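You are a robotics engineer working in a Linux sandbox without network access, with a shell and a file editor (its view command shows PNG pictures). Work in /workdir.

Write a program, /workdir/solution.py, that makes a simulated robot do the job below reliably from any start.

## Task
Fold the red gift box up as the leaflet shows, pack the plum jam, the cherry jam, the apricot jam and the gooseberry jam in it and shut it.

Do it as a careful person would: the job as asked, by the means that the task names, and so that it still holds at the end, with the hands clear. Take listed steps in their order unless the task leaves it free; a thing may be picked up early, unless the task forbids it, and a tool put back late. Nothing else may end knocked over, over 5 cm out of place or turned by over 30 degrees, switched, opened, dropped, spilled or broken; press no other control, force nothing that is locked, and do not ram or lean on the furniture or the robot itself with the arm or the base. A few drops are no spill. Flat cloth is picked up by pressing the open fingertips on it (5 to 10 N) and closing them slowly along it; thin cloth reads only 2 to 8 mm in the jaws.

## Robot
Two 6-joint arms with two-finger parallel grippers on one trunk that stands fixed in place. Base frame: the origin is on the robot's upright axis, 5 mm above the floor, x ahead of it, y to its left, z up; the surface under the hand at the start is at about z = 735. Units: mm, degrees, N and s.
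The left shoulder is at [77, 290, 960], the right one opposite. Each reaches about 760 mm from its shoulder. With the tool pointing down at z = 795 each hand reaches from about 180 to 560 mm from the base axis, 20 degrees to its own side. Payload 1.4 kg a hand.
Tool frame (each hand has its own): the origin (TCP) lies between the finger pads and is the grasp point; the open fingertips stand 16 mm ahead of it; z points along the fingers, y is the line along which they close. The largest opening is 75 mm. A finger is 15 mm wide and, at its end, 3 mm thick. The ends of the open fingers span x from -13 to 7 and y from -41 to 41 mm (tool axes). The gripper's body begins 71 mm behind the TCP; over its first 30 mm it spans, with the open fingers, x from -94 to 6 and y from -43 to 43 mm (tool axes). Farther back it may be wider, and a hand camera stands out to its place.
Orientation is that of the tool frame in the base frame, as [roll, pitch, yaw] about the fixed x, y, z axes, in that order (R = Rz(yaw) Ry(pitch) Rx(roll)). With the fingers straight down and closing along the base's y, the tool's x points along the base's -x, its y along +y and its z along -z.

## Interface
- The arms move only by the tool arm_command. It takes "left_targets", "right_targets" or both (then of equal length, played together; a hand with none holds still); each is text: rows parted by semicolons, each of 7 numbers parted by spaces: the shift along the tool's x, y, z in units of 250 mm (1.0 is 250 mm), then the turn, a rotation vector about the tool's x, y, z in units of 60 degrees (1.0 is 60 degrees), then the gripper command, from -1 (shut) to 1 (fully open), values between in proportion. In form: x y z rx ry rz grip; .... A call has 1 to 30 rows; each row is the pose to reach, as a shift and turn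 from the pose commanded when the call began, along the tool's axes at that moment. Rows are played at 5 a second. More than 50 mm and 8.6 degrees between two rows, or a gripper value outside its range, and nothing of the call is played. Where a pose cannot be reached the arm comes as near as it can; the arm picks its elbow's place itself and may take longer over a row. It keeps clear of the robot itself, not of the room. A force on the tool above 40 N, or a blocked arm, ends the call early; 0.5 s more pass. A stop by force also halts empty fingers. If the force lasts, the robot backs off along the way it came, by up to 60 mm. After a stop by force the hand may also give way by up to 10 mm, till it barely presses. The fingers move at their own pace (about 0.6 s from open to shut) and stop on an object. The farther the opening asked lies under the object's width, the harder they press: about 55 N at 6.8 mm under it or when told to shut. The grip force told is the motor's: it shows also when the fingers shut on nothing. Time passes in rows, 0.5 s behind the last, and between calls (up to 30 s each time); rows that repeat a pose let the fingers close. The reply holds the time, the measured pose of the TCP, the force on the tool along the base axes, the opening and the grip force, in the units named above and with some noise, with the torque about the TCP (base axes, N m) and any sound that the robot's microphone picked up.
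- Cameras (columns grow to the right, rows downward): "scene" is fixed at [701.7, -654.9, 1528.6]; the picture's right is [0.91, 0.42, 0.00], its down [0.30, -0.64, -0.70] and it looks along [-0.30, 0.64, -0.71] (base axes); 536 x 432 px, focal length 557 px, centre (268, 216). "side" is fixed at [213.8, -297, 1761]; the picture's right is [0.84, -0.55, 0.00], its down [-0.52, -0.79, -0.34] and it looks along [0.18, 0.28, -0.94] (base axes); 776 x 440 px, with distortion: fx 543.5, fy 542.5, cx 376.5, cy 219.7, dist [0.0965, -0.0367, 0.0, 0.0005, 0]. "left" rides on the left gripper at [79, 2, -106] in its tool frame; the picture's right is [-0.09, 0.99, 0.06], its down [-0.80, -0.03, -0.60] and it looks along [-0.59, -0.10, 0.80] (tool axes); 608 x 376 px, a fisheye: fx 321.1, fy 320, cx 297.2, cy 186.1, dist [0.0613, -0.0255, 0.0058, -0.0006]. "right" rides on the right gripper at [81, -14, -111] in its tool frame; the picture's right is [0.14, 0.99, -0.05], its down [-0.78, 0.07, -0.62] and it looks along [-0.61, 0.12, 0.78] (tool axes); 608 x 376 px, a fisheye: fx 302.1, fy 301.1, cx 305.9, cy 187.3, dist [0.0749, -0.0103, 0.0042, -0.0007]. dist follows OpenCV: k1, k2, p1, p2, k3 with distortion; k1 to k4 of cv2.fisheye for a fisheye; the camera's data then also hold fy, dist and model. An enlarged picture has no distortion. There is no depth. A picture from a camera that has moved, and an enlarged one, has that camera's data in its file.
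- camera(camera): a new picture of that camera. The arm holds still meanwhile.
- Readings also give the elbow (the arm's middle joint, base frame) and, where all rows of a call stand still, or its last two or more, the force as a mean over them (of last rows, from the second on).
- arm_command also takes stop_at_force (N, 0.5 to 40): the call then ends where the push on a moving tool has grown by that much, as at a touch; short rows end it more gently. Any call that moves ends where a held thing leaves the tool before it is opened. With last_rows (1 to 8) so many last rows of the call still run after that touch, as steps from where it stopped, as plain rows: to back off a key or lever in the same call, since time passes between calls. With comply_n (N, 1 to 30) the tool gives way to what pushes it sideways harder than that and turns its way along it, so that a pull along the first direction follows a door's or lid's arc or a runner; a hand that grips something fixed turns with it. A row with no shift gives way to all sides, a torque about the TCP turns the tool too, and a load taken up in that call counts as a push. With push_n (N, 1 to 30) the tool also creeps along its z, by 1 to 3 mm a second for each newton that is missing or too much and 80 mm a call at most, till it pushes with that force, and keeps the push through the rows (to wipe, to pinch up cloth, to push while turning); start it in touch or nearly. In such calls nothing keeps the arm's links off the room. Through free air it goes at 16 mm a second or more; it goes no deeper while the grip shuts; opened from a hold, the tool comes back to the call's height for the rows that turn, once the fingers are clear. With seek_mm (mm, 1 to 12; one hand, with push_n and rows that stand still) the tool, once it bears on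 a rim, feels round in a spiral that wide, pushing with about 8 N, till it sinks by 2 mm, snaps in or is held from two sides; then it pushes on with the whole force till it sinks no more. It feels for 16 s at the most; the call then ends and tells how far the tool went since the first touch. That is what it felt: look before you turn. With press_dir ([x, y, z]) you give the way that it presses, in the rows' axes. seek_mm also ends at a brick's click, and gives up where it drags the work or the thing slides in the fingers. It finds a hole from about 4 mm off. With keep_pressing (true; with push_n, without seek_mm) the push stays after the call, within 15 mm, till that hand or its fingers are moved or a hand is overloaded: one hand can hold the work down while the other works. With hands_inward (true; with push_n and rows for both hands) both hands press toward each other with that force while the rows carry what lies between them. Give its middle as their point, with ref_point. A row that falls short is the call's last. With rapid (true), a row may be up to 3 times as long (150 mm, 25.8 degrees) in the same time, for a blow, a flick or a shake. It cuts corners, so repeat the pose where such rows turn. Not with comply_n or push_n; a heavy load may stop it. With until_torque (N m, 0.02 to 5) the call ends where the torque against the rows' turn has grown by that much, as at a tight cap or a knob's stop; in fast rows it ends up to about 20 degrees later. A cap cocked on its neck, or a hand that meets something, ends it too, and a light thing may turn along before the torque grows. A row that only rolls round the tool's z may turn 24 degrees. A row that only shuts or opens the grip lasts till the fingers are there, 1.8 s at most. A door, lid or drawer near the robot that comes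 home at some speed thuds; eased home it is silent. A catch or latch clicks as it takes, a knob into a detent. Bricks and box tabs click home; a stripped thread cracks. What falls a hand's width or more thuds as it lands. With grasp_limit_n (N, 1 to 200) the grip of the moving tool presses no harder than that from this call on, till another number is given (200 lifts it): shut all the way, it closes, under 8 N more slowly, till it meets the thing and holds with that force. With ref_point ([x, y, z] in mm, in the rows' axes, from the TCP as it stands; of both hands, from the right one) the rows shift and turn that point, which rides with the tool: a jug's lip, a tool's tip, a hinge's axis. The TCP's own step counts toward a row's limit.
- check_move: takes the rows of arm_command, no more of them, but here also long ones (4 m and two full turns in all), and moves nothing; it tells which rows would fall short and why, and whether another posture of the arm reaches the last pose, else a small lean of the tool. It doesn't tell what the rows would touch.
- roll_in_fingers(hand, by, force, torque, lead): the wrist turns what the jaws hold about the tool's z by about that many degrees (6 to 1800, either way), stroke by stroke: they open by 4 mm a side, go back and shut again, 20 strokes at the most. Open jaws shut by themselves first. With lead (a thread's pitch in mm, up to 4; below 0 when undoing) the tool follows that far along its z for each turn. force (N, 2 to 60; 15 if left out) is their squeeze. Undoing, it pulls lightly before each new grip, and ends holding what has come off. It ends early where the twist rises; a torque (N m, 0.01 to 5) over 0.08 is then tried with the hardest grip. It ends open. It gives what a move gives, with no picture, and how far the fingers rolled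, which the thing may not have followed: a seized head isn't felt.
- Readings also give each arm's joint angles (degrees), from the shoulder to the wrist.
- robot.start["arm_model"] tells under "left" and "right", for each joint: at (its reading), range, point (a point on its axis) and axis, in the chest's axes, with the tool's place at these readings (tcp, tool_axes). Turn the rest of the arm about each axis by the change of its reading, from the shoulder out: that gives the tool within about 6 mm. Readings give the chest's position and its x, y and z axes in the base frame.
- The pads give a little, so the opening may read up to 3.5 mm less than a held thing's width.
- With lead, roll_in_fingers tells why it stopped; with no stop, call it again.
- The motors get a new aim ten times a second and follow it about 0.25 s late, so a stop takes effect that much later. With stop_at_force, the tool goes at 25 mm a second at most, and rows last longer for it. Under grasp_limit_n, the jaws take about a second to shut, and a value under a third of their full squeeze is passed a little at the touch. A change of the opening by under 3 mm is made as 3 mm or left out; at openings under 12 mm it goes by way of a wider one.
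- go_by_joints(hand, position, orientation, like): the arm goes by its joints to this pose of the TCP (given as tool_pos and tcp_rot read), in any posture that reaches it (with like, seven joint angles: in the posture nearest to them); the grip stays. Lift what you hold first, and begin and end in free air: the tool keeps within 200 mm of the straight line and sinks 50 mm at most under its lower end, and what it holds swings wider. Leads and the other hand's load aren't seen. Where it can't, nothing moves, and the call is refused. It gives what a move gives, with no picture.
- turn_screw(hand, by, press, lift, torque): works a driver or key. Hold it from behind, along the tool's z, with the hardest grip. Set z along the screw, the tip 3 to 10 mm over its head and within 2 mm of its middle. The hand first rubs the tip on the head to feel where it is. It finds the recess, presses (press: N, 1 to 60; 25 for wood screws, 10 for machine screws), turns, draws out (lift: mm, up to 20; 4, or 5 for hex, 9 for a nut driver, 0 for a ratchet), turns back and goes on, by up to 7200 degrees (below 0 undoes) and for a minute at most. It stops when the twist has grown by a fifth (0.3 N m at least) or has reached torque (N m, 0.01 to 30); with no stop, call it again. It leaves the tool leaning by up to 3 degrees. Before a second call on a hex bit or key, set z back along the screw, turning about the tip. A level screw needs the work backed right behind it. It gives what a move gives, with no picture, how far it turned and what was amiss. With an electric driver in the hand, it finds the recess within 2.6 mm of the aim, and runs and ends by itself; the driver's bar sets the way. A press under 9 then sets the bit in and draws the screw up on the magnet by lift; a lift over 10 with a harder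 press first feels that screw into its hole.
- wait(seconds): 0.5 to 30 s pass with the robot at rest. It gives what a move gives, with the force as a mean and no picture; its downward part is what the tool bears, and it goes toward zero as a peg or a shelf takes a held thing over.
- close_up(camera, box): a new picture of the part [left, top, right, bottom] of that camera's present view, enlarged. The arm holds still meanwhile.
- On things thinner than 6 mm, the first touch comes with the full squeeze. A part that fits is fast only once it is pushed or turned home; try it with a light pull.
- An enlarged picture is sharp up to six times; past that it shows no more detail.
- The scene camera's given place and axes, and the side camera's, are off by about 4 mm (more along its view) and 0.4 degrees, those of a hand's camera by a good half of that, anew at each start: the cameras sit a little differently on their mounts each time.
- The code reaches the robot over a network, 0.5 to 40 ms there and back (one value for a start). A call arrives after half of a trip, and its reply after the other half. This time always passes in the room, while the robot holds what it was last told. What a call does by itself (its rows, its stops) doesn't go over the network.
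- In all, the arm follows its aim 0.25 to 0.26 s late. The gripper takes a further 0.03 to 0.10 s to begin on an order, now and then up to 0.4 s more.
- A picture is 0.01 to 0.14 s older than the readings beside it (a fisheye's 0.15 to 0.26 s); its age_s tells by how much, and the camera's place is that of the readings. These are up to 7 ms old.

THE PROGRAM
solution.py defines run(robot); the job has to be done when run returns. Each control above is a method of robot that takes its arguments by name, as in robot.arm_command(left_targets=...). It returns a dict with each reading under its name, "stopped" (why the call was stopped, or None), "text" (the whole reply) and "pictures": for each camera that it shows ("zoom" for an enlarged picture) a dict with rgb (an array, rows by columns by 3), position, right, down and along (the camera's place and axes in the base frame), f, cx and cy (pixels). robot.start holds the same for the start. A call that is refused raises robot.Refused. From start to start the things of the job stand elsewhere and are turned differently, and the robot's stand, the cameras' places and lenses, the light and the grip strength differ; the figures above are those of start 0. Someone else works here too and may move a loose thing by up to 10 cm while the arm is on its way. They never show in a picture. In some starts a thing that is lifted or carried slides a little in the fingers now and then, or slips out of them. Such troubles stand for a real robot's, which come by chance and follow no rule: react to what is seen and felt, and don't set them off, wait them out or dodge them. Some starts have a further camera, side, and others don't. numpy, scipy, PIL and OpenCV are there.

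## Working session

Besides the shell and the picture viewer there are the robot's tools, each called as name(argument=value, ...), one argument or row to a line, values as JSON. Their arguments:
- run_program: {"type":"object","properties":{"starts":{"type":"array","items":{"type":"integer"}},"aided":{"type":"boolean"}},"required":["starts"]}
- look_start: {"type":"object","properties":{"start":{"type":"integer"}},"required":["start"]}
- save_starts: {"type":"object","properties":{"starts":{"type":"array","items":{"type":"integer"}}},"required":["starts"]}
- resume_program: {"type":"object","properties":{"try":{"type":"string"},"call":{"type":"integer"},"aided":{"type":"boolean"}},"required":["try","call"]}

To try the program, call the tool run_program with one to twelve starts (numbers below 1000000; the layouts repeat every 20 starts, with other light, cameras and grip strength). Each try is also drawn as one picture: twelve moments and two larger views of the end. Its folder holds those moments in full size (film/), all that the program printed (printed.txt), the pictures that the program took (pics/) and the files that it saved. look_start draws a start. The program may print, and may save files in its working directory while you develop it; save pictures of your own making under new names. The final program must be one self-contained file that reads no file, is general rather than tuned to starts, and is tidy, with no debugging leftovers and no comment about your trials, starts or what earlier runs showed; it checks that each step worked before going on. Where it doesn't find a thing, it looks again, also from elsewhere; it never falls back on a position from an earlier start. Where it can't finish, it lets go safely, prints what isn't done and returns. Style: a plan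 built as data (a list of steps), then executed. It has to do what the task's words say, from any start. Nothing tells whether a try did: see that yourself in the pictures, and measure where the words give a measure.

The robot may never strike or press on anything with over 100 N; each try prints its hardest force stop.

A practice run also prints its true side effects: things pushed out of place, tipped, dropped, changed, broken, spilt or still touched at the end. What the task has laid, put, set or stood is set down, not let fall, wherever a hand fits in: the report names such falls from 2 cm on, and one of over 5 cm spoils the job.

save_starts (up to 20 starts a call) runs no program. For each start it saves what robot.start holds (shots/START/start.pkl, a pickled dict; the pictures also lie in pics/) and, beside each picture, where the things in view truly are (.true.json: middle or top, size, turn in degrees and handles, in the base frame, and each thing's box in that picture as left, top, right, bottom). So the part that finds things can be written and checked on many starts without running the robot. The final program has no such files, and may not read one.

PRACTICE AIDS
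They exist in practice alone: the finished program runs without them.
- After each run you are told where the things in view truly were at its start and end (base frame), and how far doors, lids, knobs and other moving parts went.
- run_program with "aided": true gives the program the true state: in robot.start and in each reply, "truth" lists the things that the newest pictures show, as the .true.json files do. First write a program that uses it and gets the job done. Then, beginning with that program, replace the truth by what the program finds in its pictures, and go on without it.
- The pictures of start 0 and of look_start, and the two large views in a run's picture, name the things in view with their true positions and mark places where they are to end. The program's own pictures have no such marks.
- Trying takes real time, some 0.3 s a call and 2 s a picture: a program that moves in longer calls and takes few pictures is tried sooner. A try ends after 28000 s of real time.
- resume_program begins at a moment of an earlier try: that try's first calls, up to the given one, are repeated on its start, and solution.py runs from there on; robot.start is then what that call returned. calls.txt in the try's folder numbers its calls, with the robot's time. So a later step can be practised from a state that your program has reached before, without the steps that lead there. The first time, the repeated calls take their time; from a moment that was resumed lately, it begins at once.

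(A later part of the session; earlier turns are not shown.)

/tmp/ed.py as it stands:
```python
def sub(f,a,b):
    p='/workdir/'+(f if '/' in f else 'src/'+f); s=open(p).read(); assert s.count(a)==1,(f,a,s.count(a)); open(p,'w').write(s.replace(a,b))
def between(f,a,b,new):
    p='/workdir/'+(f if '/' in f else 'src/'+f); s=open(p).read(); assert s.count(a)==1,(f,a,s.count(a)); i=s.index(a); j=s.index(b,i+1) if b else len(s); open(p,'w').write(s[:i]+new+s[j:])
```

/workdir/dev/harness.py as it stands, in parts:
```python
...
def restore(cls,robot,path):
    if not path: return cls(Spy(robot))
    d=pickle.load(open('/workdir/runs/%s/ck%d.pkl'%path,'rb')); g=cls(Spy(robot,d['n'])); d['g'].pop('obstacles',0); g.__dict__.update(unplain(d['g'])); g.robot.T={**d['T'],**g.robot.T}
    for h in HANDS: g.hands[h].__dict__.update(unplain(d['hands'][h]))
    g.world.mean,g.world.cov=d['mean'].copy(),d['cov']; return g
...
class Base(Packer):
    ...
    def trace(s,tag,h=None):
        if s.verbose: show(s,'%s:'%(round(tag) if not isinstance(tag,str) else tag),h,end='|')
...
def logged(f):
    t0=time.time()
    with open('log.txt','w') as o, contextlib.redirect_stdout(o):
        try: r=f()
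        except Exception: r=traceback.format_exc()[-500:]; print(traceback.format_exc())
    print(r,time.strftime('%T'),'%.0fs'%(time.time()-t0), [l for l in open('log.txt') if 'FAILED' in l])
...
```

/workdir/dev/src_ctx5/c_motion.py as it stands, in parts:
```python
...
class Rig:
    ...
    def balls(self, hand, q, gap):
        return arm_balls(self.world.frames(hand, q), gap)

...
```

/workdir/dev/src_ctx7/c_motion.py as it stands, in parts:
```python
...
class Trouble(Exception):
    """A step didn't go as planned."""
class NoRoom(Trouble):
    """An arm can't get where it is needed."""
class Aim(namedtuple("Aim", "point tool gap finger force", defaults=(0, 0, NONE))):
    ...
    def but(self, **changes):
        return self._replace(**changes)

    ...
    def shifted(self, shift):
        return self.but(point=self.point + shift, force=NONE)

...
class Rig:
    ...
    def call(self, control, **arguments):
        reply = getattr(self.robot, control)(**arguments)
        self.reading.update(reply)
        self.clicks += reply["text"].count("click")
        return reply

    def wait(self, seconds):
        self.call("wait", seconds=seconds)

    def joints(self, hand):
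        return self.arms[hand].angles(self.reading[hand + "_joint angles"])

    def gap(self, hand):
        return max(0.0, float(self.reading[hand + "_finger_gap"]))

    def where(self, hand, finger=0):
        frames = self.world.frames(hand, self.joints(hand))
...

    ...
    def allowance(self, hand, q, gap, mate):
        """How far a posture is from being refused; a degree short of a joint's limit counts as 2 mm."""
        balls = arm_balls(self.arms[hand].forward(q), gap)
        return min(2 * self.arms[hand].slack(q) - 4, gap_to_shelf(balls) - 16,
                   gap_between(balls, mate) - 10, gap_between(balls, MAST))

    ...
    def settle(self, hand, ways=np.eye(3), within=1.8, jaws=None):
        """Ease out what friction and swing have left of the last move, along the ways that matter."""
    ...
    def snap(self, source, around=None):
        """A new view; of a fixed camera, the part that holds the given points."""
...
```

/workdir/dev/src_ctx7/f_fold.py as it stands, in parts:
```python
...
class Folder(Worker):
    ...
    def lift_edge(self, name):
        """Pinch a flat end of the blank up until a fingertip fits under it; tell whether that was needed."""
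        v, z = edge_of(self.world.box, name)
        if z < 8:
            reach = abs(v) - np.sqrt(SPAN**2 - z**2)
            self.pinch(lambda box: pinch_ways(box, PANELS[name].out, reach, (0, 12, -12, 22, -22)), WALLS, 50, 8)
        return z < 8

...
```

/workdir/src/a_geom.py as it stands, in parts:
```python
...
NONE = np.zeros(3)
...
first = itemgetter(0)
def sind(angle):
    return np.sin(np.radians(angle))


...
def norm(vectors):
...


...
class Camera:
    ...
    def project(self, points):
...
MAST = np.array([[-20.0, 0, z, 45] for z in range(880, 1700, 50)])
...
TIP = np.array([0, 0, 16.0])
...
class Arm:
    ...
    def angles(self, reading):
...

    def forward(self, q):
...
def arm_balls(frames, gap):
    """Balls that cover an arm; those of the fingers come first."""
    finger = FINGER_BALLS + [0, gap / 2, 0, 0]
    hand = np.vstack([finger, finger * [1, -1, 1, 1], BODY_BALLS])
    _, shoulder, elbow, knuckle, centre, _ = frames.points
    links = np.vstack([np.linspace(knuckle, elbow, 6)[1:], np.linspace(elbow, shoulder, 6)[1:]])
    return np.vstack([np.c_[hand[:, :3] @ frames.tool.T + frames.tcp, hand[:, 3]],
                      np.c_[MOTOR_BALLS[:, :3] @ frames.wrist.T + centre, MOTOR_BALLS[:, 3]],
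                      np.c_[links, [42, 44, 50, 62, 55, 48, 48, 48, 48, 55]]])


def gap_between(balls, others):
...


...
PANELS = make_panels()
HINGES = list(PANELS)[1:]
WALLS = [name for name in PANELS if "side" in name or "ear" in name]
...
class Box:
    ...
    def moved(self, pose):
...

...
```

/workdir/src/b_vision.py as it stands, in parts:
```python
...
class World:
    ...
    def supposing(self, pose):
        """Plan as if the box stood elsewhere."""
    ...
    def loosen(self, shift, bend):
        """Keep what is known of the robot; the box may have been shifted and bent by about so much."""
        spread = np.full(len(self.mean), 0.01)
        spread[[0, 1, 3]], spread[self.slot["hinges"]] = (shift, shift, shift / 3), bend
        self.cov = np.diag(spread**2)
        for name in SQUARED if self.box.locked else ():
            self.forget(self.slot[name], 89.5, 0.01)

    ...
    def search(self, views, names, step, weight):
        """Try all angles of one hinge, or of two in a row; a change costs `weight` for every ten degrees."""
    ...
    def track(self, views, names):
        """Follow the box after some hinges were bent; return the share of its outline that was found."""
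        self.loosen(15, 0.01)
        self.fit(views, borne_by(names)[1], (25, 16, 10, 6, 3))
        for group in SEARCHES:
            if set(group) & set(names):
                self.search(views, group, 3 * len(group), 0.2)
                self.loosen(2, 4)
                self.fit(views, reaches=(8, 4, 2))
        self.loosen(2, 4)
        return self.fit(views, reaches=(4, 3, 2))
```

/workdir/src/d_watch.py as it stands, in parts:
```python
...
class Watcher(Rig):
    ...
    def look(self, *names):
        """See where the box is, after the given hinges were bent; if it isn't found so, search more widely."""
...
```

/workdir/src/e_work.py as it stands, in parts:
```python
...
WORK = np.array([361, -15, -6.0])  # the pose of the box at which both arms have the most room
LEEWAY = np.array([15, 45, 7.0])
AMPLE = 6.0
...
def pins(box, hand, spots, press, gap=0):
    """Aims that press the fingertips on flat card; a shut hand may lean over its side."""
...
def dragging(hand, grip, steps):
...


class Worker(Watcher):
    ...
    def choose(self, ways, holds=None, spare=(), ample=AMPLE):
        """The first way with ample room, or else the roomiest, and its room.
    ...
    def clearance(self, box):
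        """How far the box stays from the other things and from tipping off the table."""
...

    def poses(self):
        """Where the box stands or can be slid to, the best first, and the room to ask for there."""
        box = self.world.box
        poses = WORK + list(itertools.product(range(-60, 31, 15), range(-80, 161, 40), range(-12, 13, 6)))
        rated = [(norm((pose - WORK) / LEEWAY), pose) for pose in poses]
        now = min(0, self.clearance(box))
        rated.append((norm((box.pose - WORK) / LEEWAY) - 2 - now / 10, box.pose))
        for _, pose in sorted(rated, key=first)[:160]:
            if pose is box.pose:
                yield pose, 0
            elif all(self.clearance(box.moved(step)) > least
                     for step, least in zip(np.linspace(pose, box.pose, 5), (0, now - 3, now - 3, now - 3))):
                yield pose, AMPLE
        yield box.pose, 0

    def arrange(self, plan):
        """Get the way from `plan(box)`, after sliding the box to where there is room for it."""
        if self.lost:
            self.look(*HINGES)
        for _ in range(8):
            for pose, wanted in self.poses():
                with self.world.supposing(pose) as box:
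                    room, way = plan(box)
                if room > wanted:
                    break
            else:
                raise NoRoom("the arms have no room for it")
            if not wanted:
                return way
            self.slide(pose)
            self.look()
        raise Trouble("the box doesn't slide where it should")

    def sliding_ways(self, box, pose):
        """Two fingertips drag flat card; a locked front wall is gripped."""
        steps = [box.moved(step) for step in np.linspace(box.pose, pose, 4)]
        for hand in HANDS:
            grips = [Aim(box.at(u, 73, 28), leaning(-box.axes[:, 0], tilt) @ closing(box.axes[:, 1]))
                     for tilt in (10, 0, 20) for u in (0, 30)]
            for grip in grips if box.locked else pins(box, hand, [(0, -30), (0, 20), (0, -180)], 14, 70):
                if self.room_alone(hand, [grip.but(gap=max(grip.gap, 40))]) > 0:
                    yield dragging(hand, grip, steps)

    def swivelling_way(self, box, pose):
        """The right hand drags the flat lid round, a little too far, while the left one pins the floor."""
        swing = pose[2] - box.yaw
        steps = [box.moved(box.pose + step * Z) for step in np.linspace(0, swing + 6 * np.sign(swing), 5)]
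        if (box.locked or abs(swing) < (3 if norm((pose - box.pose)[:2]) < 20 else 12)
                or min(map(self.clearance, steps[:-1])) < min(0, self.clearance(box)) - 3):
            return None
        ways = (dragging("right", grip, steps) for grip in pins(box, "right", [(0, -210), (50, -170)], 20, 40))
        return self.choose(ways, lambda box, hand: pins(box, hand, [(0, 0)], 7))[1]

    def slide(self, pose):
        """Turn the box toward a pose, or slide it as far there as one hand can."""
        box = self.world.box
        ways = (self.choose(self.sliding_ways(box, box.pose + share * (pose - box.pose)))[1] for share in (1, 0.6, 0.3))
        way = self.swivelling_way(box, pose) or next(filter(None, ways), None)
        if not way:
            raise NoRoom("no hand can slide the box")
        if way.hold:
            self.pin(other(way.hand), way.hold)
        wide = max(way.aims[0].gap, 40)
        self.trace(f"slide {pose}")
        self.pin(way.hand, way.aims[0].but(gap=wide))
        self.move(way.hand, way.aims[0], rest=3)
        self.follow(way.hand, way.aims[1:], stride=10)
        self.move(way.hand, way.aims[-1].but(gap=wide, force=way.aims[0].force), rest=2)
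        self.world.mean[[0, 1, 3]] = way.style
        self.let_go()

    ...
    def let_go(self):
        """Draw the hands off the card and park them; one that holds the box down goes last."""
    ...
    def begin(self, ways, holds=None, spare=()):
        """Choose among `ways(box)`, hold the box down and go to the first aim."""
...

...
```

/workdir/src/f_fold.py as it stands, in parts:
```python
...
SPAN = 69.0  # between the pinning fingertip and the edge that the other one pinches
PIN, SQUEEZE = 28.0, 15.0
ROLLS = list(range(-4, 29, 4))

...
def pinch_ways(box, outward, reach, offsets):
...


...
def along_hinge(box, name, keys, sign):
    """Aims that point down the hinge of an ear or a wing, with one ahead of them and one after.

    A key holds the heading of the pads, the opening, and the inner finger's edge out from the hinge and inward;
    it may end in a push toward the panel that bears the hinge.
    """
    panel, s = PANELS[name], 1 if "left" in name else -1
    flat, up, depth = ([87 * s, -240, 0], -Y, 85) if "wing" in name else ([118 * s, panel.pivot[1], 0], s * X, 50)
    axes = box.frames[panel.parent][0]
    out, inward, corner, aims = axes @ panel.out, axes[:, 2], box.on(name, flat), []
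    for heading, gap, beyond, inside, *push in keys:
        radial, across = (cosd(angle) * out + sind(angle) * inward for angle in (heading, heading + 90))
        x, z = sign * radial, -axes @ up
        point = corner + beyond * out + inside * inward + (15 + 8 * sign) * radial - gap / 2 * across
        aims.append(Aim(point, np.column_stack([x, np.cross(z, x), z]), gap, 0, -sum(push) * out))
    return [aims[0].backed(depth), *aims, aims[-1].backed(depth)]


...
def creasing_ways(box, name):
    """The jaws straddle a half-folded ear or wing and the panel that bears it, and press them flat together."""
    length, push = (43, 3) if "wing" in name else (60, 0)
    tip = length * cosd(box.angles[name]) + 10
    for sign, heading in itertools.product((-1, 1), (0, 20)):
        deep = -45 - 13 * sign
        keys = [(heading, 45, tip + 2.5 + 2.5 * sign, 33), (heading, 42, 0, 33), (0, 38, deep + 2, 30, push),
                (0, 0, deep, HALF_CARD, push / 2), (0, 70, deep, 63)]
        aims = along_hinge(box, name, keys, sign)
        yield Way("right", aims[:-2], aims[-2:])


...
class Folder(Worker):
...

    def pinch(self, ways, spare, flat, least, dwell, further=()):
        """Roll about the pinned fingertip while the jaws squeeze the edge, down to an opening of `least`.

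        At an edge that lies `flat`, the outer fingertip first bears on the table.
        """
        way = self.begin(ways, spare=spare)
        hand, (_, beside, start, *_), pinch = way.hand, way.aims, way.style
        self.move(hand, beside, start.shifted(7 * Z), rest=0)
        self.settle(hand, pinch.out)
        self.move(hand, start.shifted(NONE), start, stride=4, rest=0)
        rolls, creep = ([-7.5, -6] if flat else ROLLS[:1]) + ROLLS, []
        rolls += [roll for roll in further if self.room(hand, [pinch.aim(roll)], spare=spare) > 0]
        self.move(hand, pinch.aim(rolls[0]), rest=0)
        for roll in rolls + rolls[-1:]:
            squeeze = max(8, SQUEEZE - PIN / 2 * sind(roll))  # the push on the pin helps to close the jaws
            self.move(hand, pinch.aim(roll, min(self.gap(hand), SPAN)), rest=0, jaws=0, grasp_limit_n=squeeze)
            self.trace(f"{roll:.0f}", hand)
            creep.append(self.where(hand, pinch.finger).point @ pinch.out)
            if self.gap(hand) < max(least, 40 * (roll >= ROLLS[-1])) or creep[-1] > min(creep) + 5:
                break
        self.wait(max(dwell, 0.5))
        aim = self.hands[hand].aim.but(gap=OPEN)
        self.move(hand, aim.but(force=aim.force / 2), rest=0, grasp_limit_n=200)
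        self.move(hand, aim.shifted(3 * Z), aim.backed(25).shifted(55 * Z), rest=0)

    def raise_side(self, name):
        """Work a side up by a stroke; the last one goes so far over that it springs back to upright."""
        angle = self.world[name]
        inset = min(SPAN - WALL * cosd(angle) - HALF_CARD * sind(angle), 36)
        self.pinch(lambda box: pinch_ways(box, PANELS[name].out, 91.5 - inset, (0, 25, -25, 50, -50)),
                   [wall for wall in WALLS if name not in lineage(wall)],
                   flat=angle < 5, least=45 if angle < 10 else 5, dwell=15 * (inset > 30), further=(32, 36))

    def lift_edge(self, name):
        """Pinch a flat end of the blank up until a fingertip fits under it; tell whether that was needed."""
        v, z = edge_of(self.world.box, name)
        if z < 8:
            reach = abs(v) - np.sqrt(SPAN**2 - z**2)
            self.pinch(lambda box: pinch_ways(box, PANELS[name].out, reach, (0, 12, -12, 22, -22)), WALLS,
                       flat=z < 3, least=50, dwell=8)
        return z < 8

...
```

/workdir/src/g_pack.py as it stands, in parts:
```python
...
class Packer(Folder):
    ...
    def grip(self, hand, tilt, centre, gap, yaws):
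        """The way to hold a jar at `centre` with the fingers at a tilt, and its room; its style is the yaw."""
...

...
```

```bash
cd /workdir; python3 - <<'E'
exec(open('/workdir/ed.py').read())
a='src/a_geom.py'; e='src/e_work.py'; c='src/c_motion.py'; f='src/f_fold.py'; b='src/b_vision.py'
sub(c,"""                   gap_between(balls, mate) - 10, gap_between(balls, MAST))""","""                   gap_between(balls, mate) - 10, gap_between(balls, MAST), gap_between(balls[:22], balls[-5:]) - 3)""")
sub(a,"those of the fingers come first.","those of the fingers come first, the five of the upper arm last.")
sub(f,"""    length, push = (43, 3) if "wing" in name else (60, 0)
""","""    length, pushes = (43, {-1: 3, 1: 0.6}) if "wing" in name else (60, {-1: 0, 1: 0})
""")
sub(f,"        deep = -45 - 13 * sign\n","        deep, push = -45 - 13 * sign, pushes[sign]\n")
sub(f,"[87 * s, -240, 0], -Y, 85","[87 * s, -237, 0], -Y, 88")
between(f,"    def pinch(self","        self.wait(max(dwell",'''    def pinch(self, ways, spare, least, dwell, further=()):
        """Roll about the pinned fingertip while the jaws squeeze the edge, down to an opening of `least`."""
        way = self.begin(ways, spare=spare)
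        hand, (_, beside, start, *_), pinch = way.hand, way.aims, way.style
        self.move(hand, beside, start.shifted(7 * Z), rest=0)
        self.settle(hand, pinch.out)
        self.move(hand, start.shifted(NONE), start.but(force=0.7 * start.force), stride=4, rest=0)
        rolls = ROLLS + [roll for roll in further if self.room(hand, [pinch.aim(roll)], spare=spare) > 0]
        share, creep = 0.7, []
        for roll in rolls[:1] + rolls + rolls[-1:]:
            share = min(1, share + (32 - norm(self.reading[hand + "_wrist_force"])) / PIN)
            squeeze = max(8, SQUEEZE - PIN / 2 * sind(roll))  # the push on the pin helps to close the jaws
            aim = pinch.aim(roll, min(self.gap(hand), SPAN))
            self.move(hand, aim.but(force=share * aim.force), rest=0, jaws=0, grasp_limit_n=squeeze)
            self.trace(f"{roll:.0f} F{norm(self.reading[hand + '_wrist_force']):.0f}/{self.reading[hand + '_finger_force']:.0f}", hand)
            creep.append(self.where(hand, pinch.finger).point @ pinch.out)
            if self.gap(hand) < max(least, 40 * (roll >= ROLLS[-1])) or creep[-1] > min(creep) + 5:
                break
''')
sub(f,"flat=angle < 5, ","")
sub(f,"WALLS,\n                       flat=z < 3, least=50, dwell=8)","WALLS, 50, 8)")
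sub(f,"ROLLS = list(range(-4, 29, 4))","ROLLS = [-3, *range(0, 29, 4)]")
between(e,"    def poses(self","    def sliding_ways(",'''    def poses(self):
        """Where the box stands or can be slid to, the best first, and the room to ask for there."""
        box = self.world.box
        grid = WORK + list(itertools.product(range(-56, 33, 8), range(-80, 161, 40), range(-12, 13, 6)))
        now = min(0, self.clearance(box))
        rated = [(norm((box.pose - WORK) / LEEWAY) - 2 - now / 10, box.pose, 0)]
        rated += [(norm((pose - WORK) / LEEWAY) - min(0, clear) / 3, pose, AMPLE)
                  for pose in grid if (clear := self.clearance(box.moved(pose))) > -7]
        for _, pose, wanted in sorted(rated, key=first):
            if all(self.clearance(box.moved(step)) > now - 7 for step in np.linspace(pose, box.pose, 5)):
                yield pose, wanted

    def arrange(self, plan):
        """Get the way from `plan(box)`, after sliding the box to where there is room for it."""
        if self.lost:
            self.look(*HINGES)
        for _ in range(8):
            found = []
            for pose, wanted in self.poses():
                with self.world.supposing(pose) as box:
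                    room, way = plan(box)
                if room > 0 == wanted:
                    return way
                found.append((room, pose))
                if room > wanted:
                    break
            room, pose = max(found, key=first)
            if room <= 0:
                raise NoRoom("the arms have no room for it")
            self.slide(pose)
            self.look()
        raise Trouble("the box doesn't slide where it should")

''')
between(e,"    def swivelling_way(","    def slide(self",'''    def swivelling_way(self, box, pose):
        """One hand pins the floor; the other draws one flat end round by its far edge."""
        swing = np.clip(pose[2] - box.yaw, -25, 25)
        steps = [box.moved(box.pose + step * Z) for step in np.linspace(0, swing + 6 * np.sign(swing), 6)]
        if (box.locked or abs(swing) < (3 if norm((pose - box.pose)[:2]) < 20 else 12)
                or min(map(self.clearance, steps[:-1])) < min(0, self.clearance(box)) - 7):
            return None
        hand, spot = ("left", (100, 165)) if swing > 0 else ("right", (142, -215))
        if swing > 0 and box.angles["front"] > 10:
            return None
        grips = (grip.but(point=grip.point - 3 * Z) for grip in pins(box, hand, [spot], 7))
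        return self.choose((dragging(hand, grip, steps) for grip in grips),
                           lambda box, hand: pins(box, hand, [(0, 0)], 9), PANELS)[1]

''')
sub(e,"wide = max(way.aims[0].gap, 40)","wide = 40 if box.locked else way.aims[0].gap")
sub(b,"""        self.cov = np.diag(spread**2)
""","""        spread[[self.slot[name] for name in HINGES if "ear" in name]] = 0.01  # they hardly show in the outline
        self.cov = np.diag(spread**2)
""")
sub(b,"self.search(views, group, 3 * len(group), 0.2)","self.search(views, group, 2 if len(group) == 1 else 6, 0.2)")
E
cat > dev/x8.py <<'E'
def run(robot):
    g=restore(J,robot,('072_start0',593))
    def go():
        global SQUEEZE,ROLLS,PIN
        ROLLS=[-3,0,4,8,12,16]
        for k,(sq,const,off,pin) in enumerate(((15,0,0,28),(15,1,0,28),(21,1,0,28),(15,1,12,28))):
            SQUEEZE,PIN=sq,pin; mv=g.move
            def move(h,*a,**o):
                if const and o.get('grasp_limit_n',200)<100: o['grasp_limit_n']=sq
                mv(h,*a,**o)
                if k==0 and o.get('grasp_limit_n',200)<100:
                    c=g.snap(h).camera; f=g.arms[h].forward(g.joints(h)); p=c.project(f.tcp+f.tool@TIP); im=g.call('close_up',camera=h,box=[int(v) for v in(p[0]-110,p[1]-40,p[0]+110,p[1]+50)])['pictures']['zoom']['rgb']; cv2.imwrite('s%02d.png'%g.robot.k,im[...,::-1]); g.robot.k+=1
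            g.move=move; print('\n',sq,const,off)
            g.pinch(lambda box: pinch_ways(box,Y,183.8-76.5+76.5-69,(off,)),WALLS,50,0); del g.move; print(g.hands['left'].aim.tool); g.let_go(); g.look('front')
    logged(go)
E
sh mk.sh x8; sh dev/da.sh | cut -c1-200 | grep -n "FAIL\|^9 \|^11 \|^17 \|^7 \|^14 "
```

```text
8:7 21s |2 (341,108,-6) (361,-15,-6) |9 l3 |13 (361,-15,-12) |20
10:9 21s |2 (355,-14,-6) |3 r0 r5 |13 r3 |20
12:11 23s |2 (284,-33,-6) (369,-15,-6) r5 r1 |9 l4 |13 r3 |16 r1 |20
15:14 18s |2 (361,-15,-6) |4 l0 |18 l2 |20
18:17 52s |2 (361,-15,-6) |9 l4 |10 r2 |13 r0 |16 r5 |17 (353,-95,-18) (361,-15,-6) |20
```

resume_program(
  try="072_start0",
  call=593,
  aided=true,
)

```text
start 0: the program ran to its end; ended at 1218 s after 131 calls; force stops 0; side effects: none; picture: runs/073_start0/film.png
truly, at the start (base frame, mm): red gift box middle [324.0, 86.0, 736.0], turned 172.0 degrees; plum jam middle [549.0, 5.0, 762.0], turned -7.0 degrees; red gift box inside top [324.0, 85.0, 738.0], turned 172.0 degrees; cherry jam middle [508.0, -134.0, 762.0], turned -163.0 degrees; apricot jam middle [525.0, -67.0, 762.0], turned -78.0 degrees; gooseberry jam middle [574.0, 80.0, 762.0], turned -99.0 degrees; red gift box front wall middle [339.0, 187.0, 736.0], turned to -0.0 degrees (shut 90.0, open 0.0); red gift box wall top middle [343.0, 216.0, 736.0], turned to -0.0 degrees (shut 90.0, open 0.0); red gift box right side middle [208.0, 103.0, 736.0], turned to 0.0 degrees (shut 90.0, open 0.0); red gift box right front ear middle [223.0, 205.0, 736.0], turned to -0.0 degrees (shut 90.0, open 0.0); red gift box inner wall middle [347.0, 244.0, 736.0], turned to -0.0 degrees (shut 90.0, open 0.0); red gift box left side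 middle [440.0, 69.0, 736.0], turned to 0.0 degrees (shut 90.0, open 0.0); red gift box back wall middle [309.0, -15.0, 736.0], turned to -0.0 degrees (shut 90.0, open 0.0); red gift box left front ear middle [455.0, 170.0, 736.0], turned to -0.0 degrees (shut 90.0, open 0.0); red gift box right back ear middle [193.0, 3.0, 736.0], turned to 0.0 degrees (shut 90.0, open 0.0); red gift box left back ear middle [425.0, -32.0, 736.0], turned to 0.0 degrees (shut 90.0, open 0.0)
truly, at the end (base frame, mm): red gift box middle [364.0, -42.0, 736.0], turned 168.0 degrees; plum jam middle [549.0, 5.0, 762.0], turned -7.0 degrees; red gift box inside top [364.0, -44.0, 738.0], turned 168.0 degrees; cherry jam middle [508.0, -134.0, 762.0], turned -163.0 degrees; apricot jam middle [525.0, -67.0, 762.0], turned -78.0 degrees; gooseberry jam middle [574.0, 80.0, 762.0], turned -99.0 degrees; red gift box lid flap middle [303.0, -327.0, 736.0], turned to 0.0 degrees (shut 90.0, open 0.0); red gift box lid middle [322.0, -237.0, 736.0], turned to 0.0 degrees (shut 90.0, open 0.0); red gift box left lid wing middle [426.0, -262.0, 736.0], turned to 0.1 degrees (shut 90.0, open 0.0); red gift box right lid wing middle [217.0, -218.0, 736.0], turned to 0.1 degrees (shut 90.0, open 0.0); red gift box back wall middle [342.0, -142.0, 736.0], turned to -0.0 degrees (shut 90.0, open 0.0); red gift box left back ear middle [412.0, -132.0, 764.0], turned to 80.8 degrees (shut 90.0, open 0.0); red gift box right back ear middle [283.0, -103.0, 765.0], turned to 83.3 degrees (shut 90.0, open 0.0); red gift box inner wall middle [397.0, 114.0, 736.0], turned to -0.3 degrees (shut 90.0, open 0.0); red gift box wall top middle [391.0, 86.0, 736.0], turned to 0.4 degrees (shut 90.0, open 0.0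); red gift box right front ear middle [316.0, 48.0, 765.0], turned to 80.9 degrees (shut 90.0, open 0.0)
truly, parts that move: red gift box front wall turns from 90 (shut) to 0 (open) degrees: -0 at the start, -1.1 to 0.4 on the way, -0 at the end; red gift box wall top turns from 90 (shut) to 0 (open) degrees: -0 at the start, -0.2 to 11.7 on the way, 0.4 at the end; red gift box right side turns from 90 (shut) to 0 (open) degrees: 0 at the start, 0 to 141.7 on the way, 83.8 at the end; red gift box right front ear turns from 90 (shut) to 0 (open) degrees: -0 at the start, -10.6 to 136.8 on the way, 80.9 at the end; red gift box inner wall turns from 90 (shut) to 0 (open) degrees: -0 at the start, -0.5 to 12.5 on the way, -0.3 at the end; red gift box left side turns from 90 (shut) to 0 (open) degrees: 0 at the start, 0 to 141.2 on the way, 84.5 at the end; red gift box back wall turns from 90 (shut) to 0 (open) degrees: -0 at the start, -1.2 to 0.3 on the way, -0 at the end; red gift box left front ear turns from 90 (shut) to 0 (open) degrees: -0 at the start, -13.7 to 141.1 on the way, 83.6 at the end
None 20:06:11 141s []
```

```bash
cd /workdir && cat dev/x8.py && cat runs/073_start0/log.txt | cut -c1-260 | head -120; ls runs/073_start0
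```

```text
def run(robot):
    g=restore(J,robot,('072_start0',593))
    def go():
        global SQUEEZE,ROLLS,PIN
        ROLLS=[-3,0,4,8,12,16]
        for k,(sq,const,off,pin) in enumerate(((15,0,0,28),(15,1,0,28),(21,1,0,28),(15,1,12,28))):
            SQUEEZE,PIN=sq,pin; mv=g.move
            def move(h,*a,**o):
                if const and o.get('grasp_limit_n',200)<100: o['grasp_limit_n']=sq
                mv(h,*a,**o)
                if k==0 and o.get('grasp_limit_n',200)<100:
                    c=g.snap(h).camera; f=g.arms[h].forward(g.joints(h)); p=c.project(f.tcp+f.tool@TIP); im=g.call('close_up',camera=h,box=[int(v) for v in(p[0]-110,p[1]-40,p[0]+110,p[1]+50)])['pictures']['zoom']['rgb']; cv2.imwrite('s%02d.png'%g.robot.k,im[...,::-1]); g.robot.k+=1
            g.move=move; print('\n',sq,const,off)
            g.pinch(lambda box: pinch_ways(box,Y,183.8-76.5+76.5-69,(off,)),WALLS,50,0); del g.move; print(g.hands['left'].aim.tool); g.let_go(); g.look('front')
    logged(go)

 15 0 0
-3 F27/15: box=364,-47,-12 LS=85 LFE=84 LBE=81 RS=84 RFE=81 RBE=83 l(-4,115,-1 g69)|-3 F28/15:  l(-5,115,-2 g68)|0 F27/14: top=1 inner=1 l(-4,114,-1 g68)|4 F26/13: top=4 inner=4 l(-4,113,-1 g68)|8 F27/11: top=6 inner=6 l(-4,112,-1 g68)|12 F28/9: top=9 inner=9 
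 [ 0.3  0.9  0.2]
 [-0.2  0.3 -0.9]]

look top=0 inner=0 s 0.92 p0.7/0.5 

 15 1 0
-3 F26/16: box=364,-44,-12 l(-4,115,-2 g68)|-3 F27/16:  l(-4,115,-2 g68)|0 F27/15: top=2 inner=1 l(-2,114,-1 g68)|4 F28/14: top=4 inner=4 l(-2,113,-1 g68)|8 F27/13: top=6 inner=6 l(-2,113,-1 g67)|12 F27/10: top=8 inner=9 l(-2,112,-1 g67)|16 F28/16: top=11 inne
 [ 0.3  0.9  0.2]
 [-0.2  0.3 -0.9]]

look top=0 inner=0 s 0.91 p0.3/0.5 

 21 1 0
-3 F27/20: box=365,-42,-12 l(-4,115,-2 g68)|-3 F27/20:  l(-4,115,-2 g68)|0 F27/20: top=1 inner=1 l(-4,115,-1 g68)|4 F28/19: top=4 inner=4 l(-4,113,-1 g68)|8 F28/17: top=6 inner=7 l(-3,113,-1 g67)|12 F27/19: top=9 inner=10 l(-3,113,0 g67)|16 F27/14: top=11 inne
 [ 0.3  0.9  0.2]
 [-0.2  0.3 -0.9]]

look box=364,-45,-12 top=1 inner=0 s 0.93 p0.8/0.5 

 15 1 12
-3 F27/12: box=364,-42,-12 LS=84 l(-18,116,-2 g67)|-3 F26/12:  l(-18,116,-2 g67)|0 F27/11: inner=1 l(-16,115,-1 g67)|4 F28/10: top=4 inner=4 l(-16,114,-1 g67)|8 F27/15: top=7 inner=7 l(-16,114,0 g67)|12 F28/14: top=9 inner=9 l(-16,114,-1 g66)|16 F28/10: top=11
 [ 0.3  0.9  0.2]
 [-0.2  0.3 -0.9]]

look top=0 inner=0 s 0.93 p0.5/0.4 
calls.txt
film
film.png
log.txt
look0638.pkl
look0667.pkl
look0695.pkl
look0724.pkl
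pics
printed.txt
s00.png
s01.png
s02.png
s03.png
s04.png
s05.png
s06.png
s07.png
solution.py
```

```bash
cd /workdir && cat src/f_fold.py
```

```text
# ---------------------------------------------------------------- folding

WALL = 51.3
SPAN = 69.0  # between the pinning fingertip and the edge that the other one pinches
PIN, SQUEEZE = 28.0, 15.0
ROLLS = [-3, *range(0, 29, 4)]


class Pinch(namedtuple("Pinch", "anchor out finger pitch")):
    """One fingertip pins the card at `anchor`; the other, farther `out`, lifts an edge as the hand rolls."""

    def aim(self, roll, gap=OPEN):
        tool = leaning(-self.out, roll) @ turn(self.out, self.pitch) @ closing(-self.finger * self.out)
        return Aim(self.anchor, tool, gap, self.finger, -PIN * (Z + 0.22 * self.out))


def pinch_ways(box, outward, reach, offsets):
    out = box.axes @ outward
    for pitch, along, hand, finger in itertools.product((0, 10, -10, 20, -20), offsets, HANDS, (1, -1)):
        pinch = Pinch(box.at(0, 0, HALF_CARD) + reach * out + along * np.cross(Z, out), out, finger, pitch)
        wide = [pinch.aim(2).shifted(8 * out + height * Z) for height in (75, 9)]
        yield Way(hand, [*wide, pinch.aim(ROLLS[0]), pinch.aim(ROLLS[-1]), pinch.aim(ROLLS[-1], 20)], style=pinch)


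def ear_ways(box, name):
    """The jaws twist an ear round its crease; at first the inner finger props the side up."""
    s, t = (1 if "left" in name else -1), (1 if "front" in name else -1)
    start = box.angles[name]

    def toward(angle):
        return box.axes @ [-s * sind(angle), t * cosd(angle), 0]

    def gripped(heading, reach, gap=5):
        return heading, gap, corner + reach * toward(heading) + gap / 2 * toward(heading + 90)

    corner = box.at(s * 94, t * 73.2, 27)
    # Heading of the pads, opening, and the inner finger's edge that is next to the crease.
    keys = [(heading, gap, corner + back * toward(180) + inset * toward(90))
            for heading, gap, back, inset in ((45, 70, 25, 9), (55, 66, 25, 0), (75, 48, 20, 0), (92, 28, 12, 2))]
    if start > 50:
        keys = [gripped(start, 18, 30)]
    keys += [gripped(*key) for key in np.linspace((105, 18), (142, 25), 4)]
    keys += [gripped(117, 20), gripped(85, 22), gripped(85, 22, 26)]
    for lean, hand, sign in itertools.product((0, 8, -8, 16), HANDS[::t], (-s, s)):
        aims = []
        for heading, gap, edge in keys:
            point = edge + (15 + 8 * sign) * toward(heading) - gap / 2 * toward(heading + 90)
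            tool = leaning(X, lean) @ closing(np.cross(sign * toward(heading), Z))
            aims.append(Aim(point - 15 * sind(lean) * X, tool, gap))
        yield Way(hand, [aims[0].shifted(55 * Z), *aims[:-3]], [*aims[-3:], aims[-1].shifted(55 * Z)])


def wall_aims(box, end, keys, u=0, pitch=0, flip=1):
    """Aims at the front (1) or the back (-1) of the box.

    A key holds the finger (1 is the outer one), its way out from the crease and its height,
    the hand's lean outward, the opening, and the push outward and upward.
    """
    out, outer = end * box.axes[:, 1], end * flip
    tool = leaning(box.axes[:, 0], pitch) @ closing(outer * out)
    return [Aim(box.at(u, end * (76.5 + v), z), leaning(out, lean) @ tool, gap, finger * outer, outward * out + up * Z)
            for finger, v, z, lean, gap, outward, up in keys]


def wall_choices(box, end, keys):
    for pitch, u, flip in itertools.product((0, 10, -10), (0, 25, -25), (1, -1)):
        yield wall_aims(box, end, keys, u, pitch, flip)


def edge_of(box, name):
    """How far along the box and how high the outer edge of the inner wall or of the flap is."""
    return box.local(box.on(name, [0, {"inner": 183.8, "flap": -314.3}[name], 0]))[1:]


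def lifting_ways(box, name, arc, back):
    """A fingertip slides under the raised edge of a panel and takes the card up along an arc."""
    v, z = edge_of(box, name)
    end, reach, low = int(np.sign(v)), abs(v) - 76.5, max(0.4 * z, z - 12)
    wedge = [(1, reach + ahead, low + up, 55, 45, push, 0) for ahead, up, push in ((16, 50, 0), (16, 0, 0), (-23, 0, -1))]
    for aims in wall_choices(box, end, wedge + arc):
        eased = [aim.but(force=NONE) for aim in aims[back]]
        yield Way(HANDS[end < 0], aims, [*eased, eased[-1].backed(55)])


def front_ways(box):
    arc = [(1, 85 * cosd(a), 85 * sind(a), 55 - a / 5, 45, -2.5 * sind(a), 2.5 * cosd(a)) for a in range(10, 101, 15)]
    arc += [(1, -5 - 33 * sind(a), 53 + 33 * cosd(a), 35, 45, -6 * cosd(a), -6 * sind(a)) for a in range(30, 91, 20)]
    return lifting_ways(box, "inner", arc, slice(-2, 5, -2))


def back_ways(box):
    arc = [(1, 208 * cosd(a), 208 * sind(a), 55 - a / 6, 45, -sind(a), cosd(a)) for a in range(5, 96, 15)]
    arc += [(1, -157 * sind(a), 51 + 157 * cosd(a), 40, 45, -1.3 * cosd(a), -1.3 * sind(a)) for a in (20, 35, 50)]
    return lifting_ways(box, "flap", arc, slice(-2, -6, -1))


def rolling_ways(box):
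    """The jaws fold the inner wall down; the hand then pitches till its heel lies on the ridge."""
    keys = []
    for share, off in ((0, 14), (0.5, HALF_CARD)):
        shape = box.bent({name: box.angles[name] + share * (goal - box.angles[name])
                          for name, goal in (("front", 92), ("top", 50), ("inner", 40))})
        _, v, z = box.local(shape.on("inner", [0, 164, -off]))
        keys.append((-1, v - 76.5, z, 35, 50, -6 * share, 0))
    keys += [(1, 1, 28, 35, 47, -2, -7), (1, 0, 20, 25, 38, -3, -7), (1, 0, 19, 12, 23, -3, -5),
             (1, 0, 19, 0, 10, -2, -2)]
    for u in (-55, -45):
        aims = wall_aims(box, 1, keys, u) + wall_aims(box, 1, [(0, -3.5, 25, 0, 10, 0, 0)], u, 26)
        heel = aims[-1].by("heel")
        heel = heel.shifted((55 - box.local(heel.point)[2]) * Z)
        yield Way("left", [aims[0].backed(40), *aims],
                  [heel.but(force=-28 * Z), heel.but(force=-15 * Z, gap=50), heel.but(gap=50).shifted(70 * Z)])


def along_hinge(box, name, keys, sign):
    """Aims that point down the hinge of an ear or a wing, with one ahead of them and one after.

    A key holds the heading of the pads, the opening, and the inner finger's edge out from the hinge and inward;
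    it may end in a push toward the panel that bears the hinge.
    """
    panel, s = PANELS[name], 1 if "left" in name else -1
    flat, up, depth = ([87 * s, -237, 0], -Y, 88) if "wing" in name else ([118 * s, panel.pivot[1], 0], s * X, 50)
    axes = box.frames[panel.parent][0]
    out, inward, corner, aims = axes @ panel.out, axes[:, 2], box.on(name, flat), []
    for heading, gap, beyond, inside, *push in keys:
        radial, across = (cosd(angle) * out + sind(angle) * inward for angle in (heading, heading + 90))
        x, z = sign * radial, -axes @ up
        point = corner + beyond * out + inside * inward + (15 + 8 * sign) * radial - gap / 2 * across
        aims.append(Aim(point, np.column_stack([x, np.cross(z, x), z]), gap, 0, -sum(push) * out))
    return [aims[0].backed(depth), *aims, aims[-1].backed(depth)]


def wing_ways(box, name):
    """The jaws twist a wing round its crease."""
    gripped = [(a, 5, r * cosd(a) - 2.5 * sind(a), r * sind(a) + 2.5 * cosd(a))
               for a, r in ((105, 15), (115, 18), (126, 21), (100, 20), (70, 20))]
    for start in (35, 45, 55):
        keys = [(start, 75, -10, 16 + 43 * sind(box.angles["flap"])), (start, 75, -10, 12), (58, 52, -10, 2),
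                (74, 38, -10, 2), (92, 20, -8, 3), *gripped, (70, 20, -2.5, 22)]
        aims = along_hinge(box, name, keys, -1)
        yield Way("right", aims[:-4], aims[-4:])


def creasing_ways(box, name):
    """The jaws straddle a half-folded ear or wing and the panel that bears it, and press them flat together."""
    length, pushes = (43, {-1: 3, 1: 0.6}) if "wing" in name else (60, {-1: 0, 1: 0})
    tip = length * cosd(box.angles[name]) + 10
    for sign, heading in itertools.product((-1, 1), (0, 20)):
        deep, push = -45 - 13 * sign, pushes[sign]
        keys = [(heading, 45, tip + 2.5 + 2.5 * sign, 33), (heading, 42, 0, 33), (0, 38, deep + 2, 30, push),
                (0, 0, deep, HALF_CARD, push / 2), (0, 70, deep, 63)]
        aims = along_hinge(box, name, keys, sign)
        yield Way("right", aims[:-2], aims[-2:])


def flap_ways(box):
    """The jaws twist the flap round its crease while they hold the lid back."""
    # The opening, and the angles of the back wall, the lid and the flap.
    keys = [(50,), (4,), (4, 38, 8, 60), (4, 36, 6, 108), (4, 44, 18, 75), (4, 50, 26, 55), (40, 48, 26, 53)]
    for u, pitch in itertools.product((0, 30, -30), (20, 30, 40)):
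        aims = []
        for gap, *angles in keys:
            shape = box.bent(dict(zip(lineage("flap"), angles)))
            x, z, y = shape.frames["flap"][0].T
            aims.append(Aim(shape.on("flap", [u, -282, 0]), np.column_stack([-x, y, z]) @ turn(Y, -pitch), gap))
        yield Way("right", [aims[0].backed(60), *aims[:4]], [*aims[4:], aims[-1].backed(50)])


def floor_pins(box, hand):
    return pins(box, hand, [(0, -15), (0, -30), (0, -45)], 25)


def ridge_pins(box, hand):
    return [aims[0] for aims in wall_choices(box, 1, [(0, -12, 52, 60, 0, 0, -20)])]


def firm_pins(box, hand):
    return [*pins(box, hand, [(0, -30), (0, -10)], 28), *ridge_pins(box, hand)]


class Folder(Worker):
    """The robot, folding card."""

    def pinch(self, ways, spare, least, dwell, further=()):
        """Roll about the pinned fingertip while the jaws squeeze the edge, down to an opening of `least`."""
        way = self.begin(ways, spare=spare)
        hand, (_, beside, start, *_), pinch = way.hand, way.aims, way.style
        self.move(hand, beside, start.shifted(7 * Z), rest=0)
        self.settle(hand, pinch.out)
        self.move(hand, start.shifted(NONE), start.but(force=0.7 * start.force), stride=4, rest=0)
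        rolls = ROLLS + [roll for roll in further if self.room(hand, [pinch.aim(roll)], spare=spare) > 0]
        share, creep = 0.7, []
        for roll in rolls[:1] + rolls + rolls[-1:]:
            share = min(1, share + (32 - norm(self.reading[hand + "_wrist_force"])) / PIN)
            squeeze = max(8, SQUEEZE - PIN / 2 * sind(roll))  # the push on the pin helps to close the jaws
            aim = pinch.aim(roll, min(self.gap(hand), SPAN))
            self.move(hand, aim.but(force=share * aim.force), rest=0, jaws=0, grasp_limit_n=squeeze)
            self.trace(f"{roll:.0f} F{norm(self.reading[hand + '_wrist_force']):.0f}/{self.reading[hand + '_finger_force']:.0f}", hand)
            creep.append(self.where(hand, pinch.finger).point @ pinch.out)
            if self.gap(hand) < max(least, 40 * (roll >= ROLLS[-1])) or creep[-1] > min(creep) + 5:
                break
        self.wait(max(dwell, 0.5))
        aim = self.hands[hand].aim.but(gap=OPEN)
        self.move(hand, aim.but(force=aim.force / 2), rest=0, grasp_limit_n=200)
        self.move(hand, aim.shifted(3 * Z), aim.backed(25).shifted(55 * Z), rest=0)

    def raise_side(self, name):
        """Work a side up by a stroke; the last one goes so far over that it springs back to upright."""
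        angle = self.world[name]
        inset = min(SPAN - WALL * cosd(angle) - HALF_CARD * sind(angle), 36)
        self.pinch(lambda box: pinch_ways(box, PANELS[name].out, 91.5 - inset, (0, 25, -25, 50, -50)),
                   [wall for wall in WALLS if name not in lineage(wall)],
                   least=45 if angle < 10 else 5, dwell=15 * (inset > 30), further=(32, 36))

    def lift_edge(self, name):
        """Pinch a flat end of the blank up until a fingertip fits under it; tell whether that was needed."""
        v, z = edge_of(self.world.box, name)
        if z < 8:
            reach = abs(v) - np.sqrt(SPAN**2 - z**2)
            self.pinch(lambda box: pinch_ways(box, PANELS[name].out, reach, (0, 12, -12, 22, -22)), WALLS, 50, 8)
        return z < 8

    def fold_ear(self, name):
        spots = [(0, -v * PANELS[name].out[1]) for v in (130, 160)]
        self.stroke(lambda box: ear_ways(box, name), lambda box, hand: pins(box, hand, spots, 22, 70), 10)

    def raise_front(self):
        if not self.lift_edge("inner"):
            self.stroke(front_ways, floor_pins, 5, stride=6)
            self.world.expect(front=52, top=25, inner=25)

    def lock_front(self):
        """Press the ridge down; till the tabs click home, work the jaws so that they find their slots."""
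        way = self.begin(rolling_ways, floor_pins)
        self.follow(way.hand, way.aims[1:-1], stride=5)
        if self.where(way.hand).tcp[2] > way.aims[-2].tcp[2] + 17:
            self.wait(3)
            self.move(way.hand, self.where(way.hand).but(gap=50), rest=2)
            raise Trouble("the creases are still too stiff")
        self.follow(way.hand, way.aims[-1:], stride=5)
        heel, clicks = way.back[0], self.clicks
        for share in (0, 0.25, 0.45, 0.65, 0.85, 1):
            self.move(way.hand, heel.but(force=share * heel.force), rest=2)
            self.trace("", way.hand)
        for gap in (14, 9, 13, 6, 16, 10):
            if self.clicks < clicks + 2:
                self.move(way.hand, heel.but(gap=gap), rest=4)
                self.trace(gap, way.hand)
        self.move(way.hand, way.back[1], rest=2)
        self.move(way.hand, way.back[2])

    def crease(self, name, holds=ridge_pins):
        self.stroke(lambda box: creasing_ways(box, name), holds, 3)

    def raise_back(self):
        if not self.lift_edge("flap"):
            self.stroke(back_ways, ridge_pins, 5, stride=12)
            self.world.expect(back=46, lid=24)

    def fold_wing(self, name):
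        if self.world[name] < 45:
            self.stroke(lambda box: wing_ways(box, name), firm_pins, 3)
        else:
            self.crease(name, firm_pins)

    def fold_flap(self):
        self.stroke(flap_ways, ridge_pins, 3)
```

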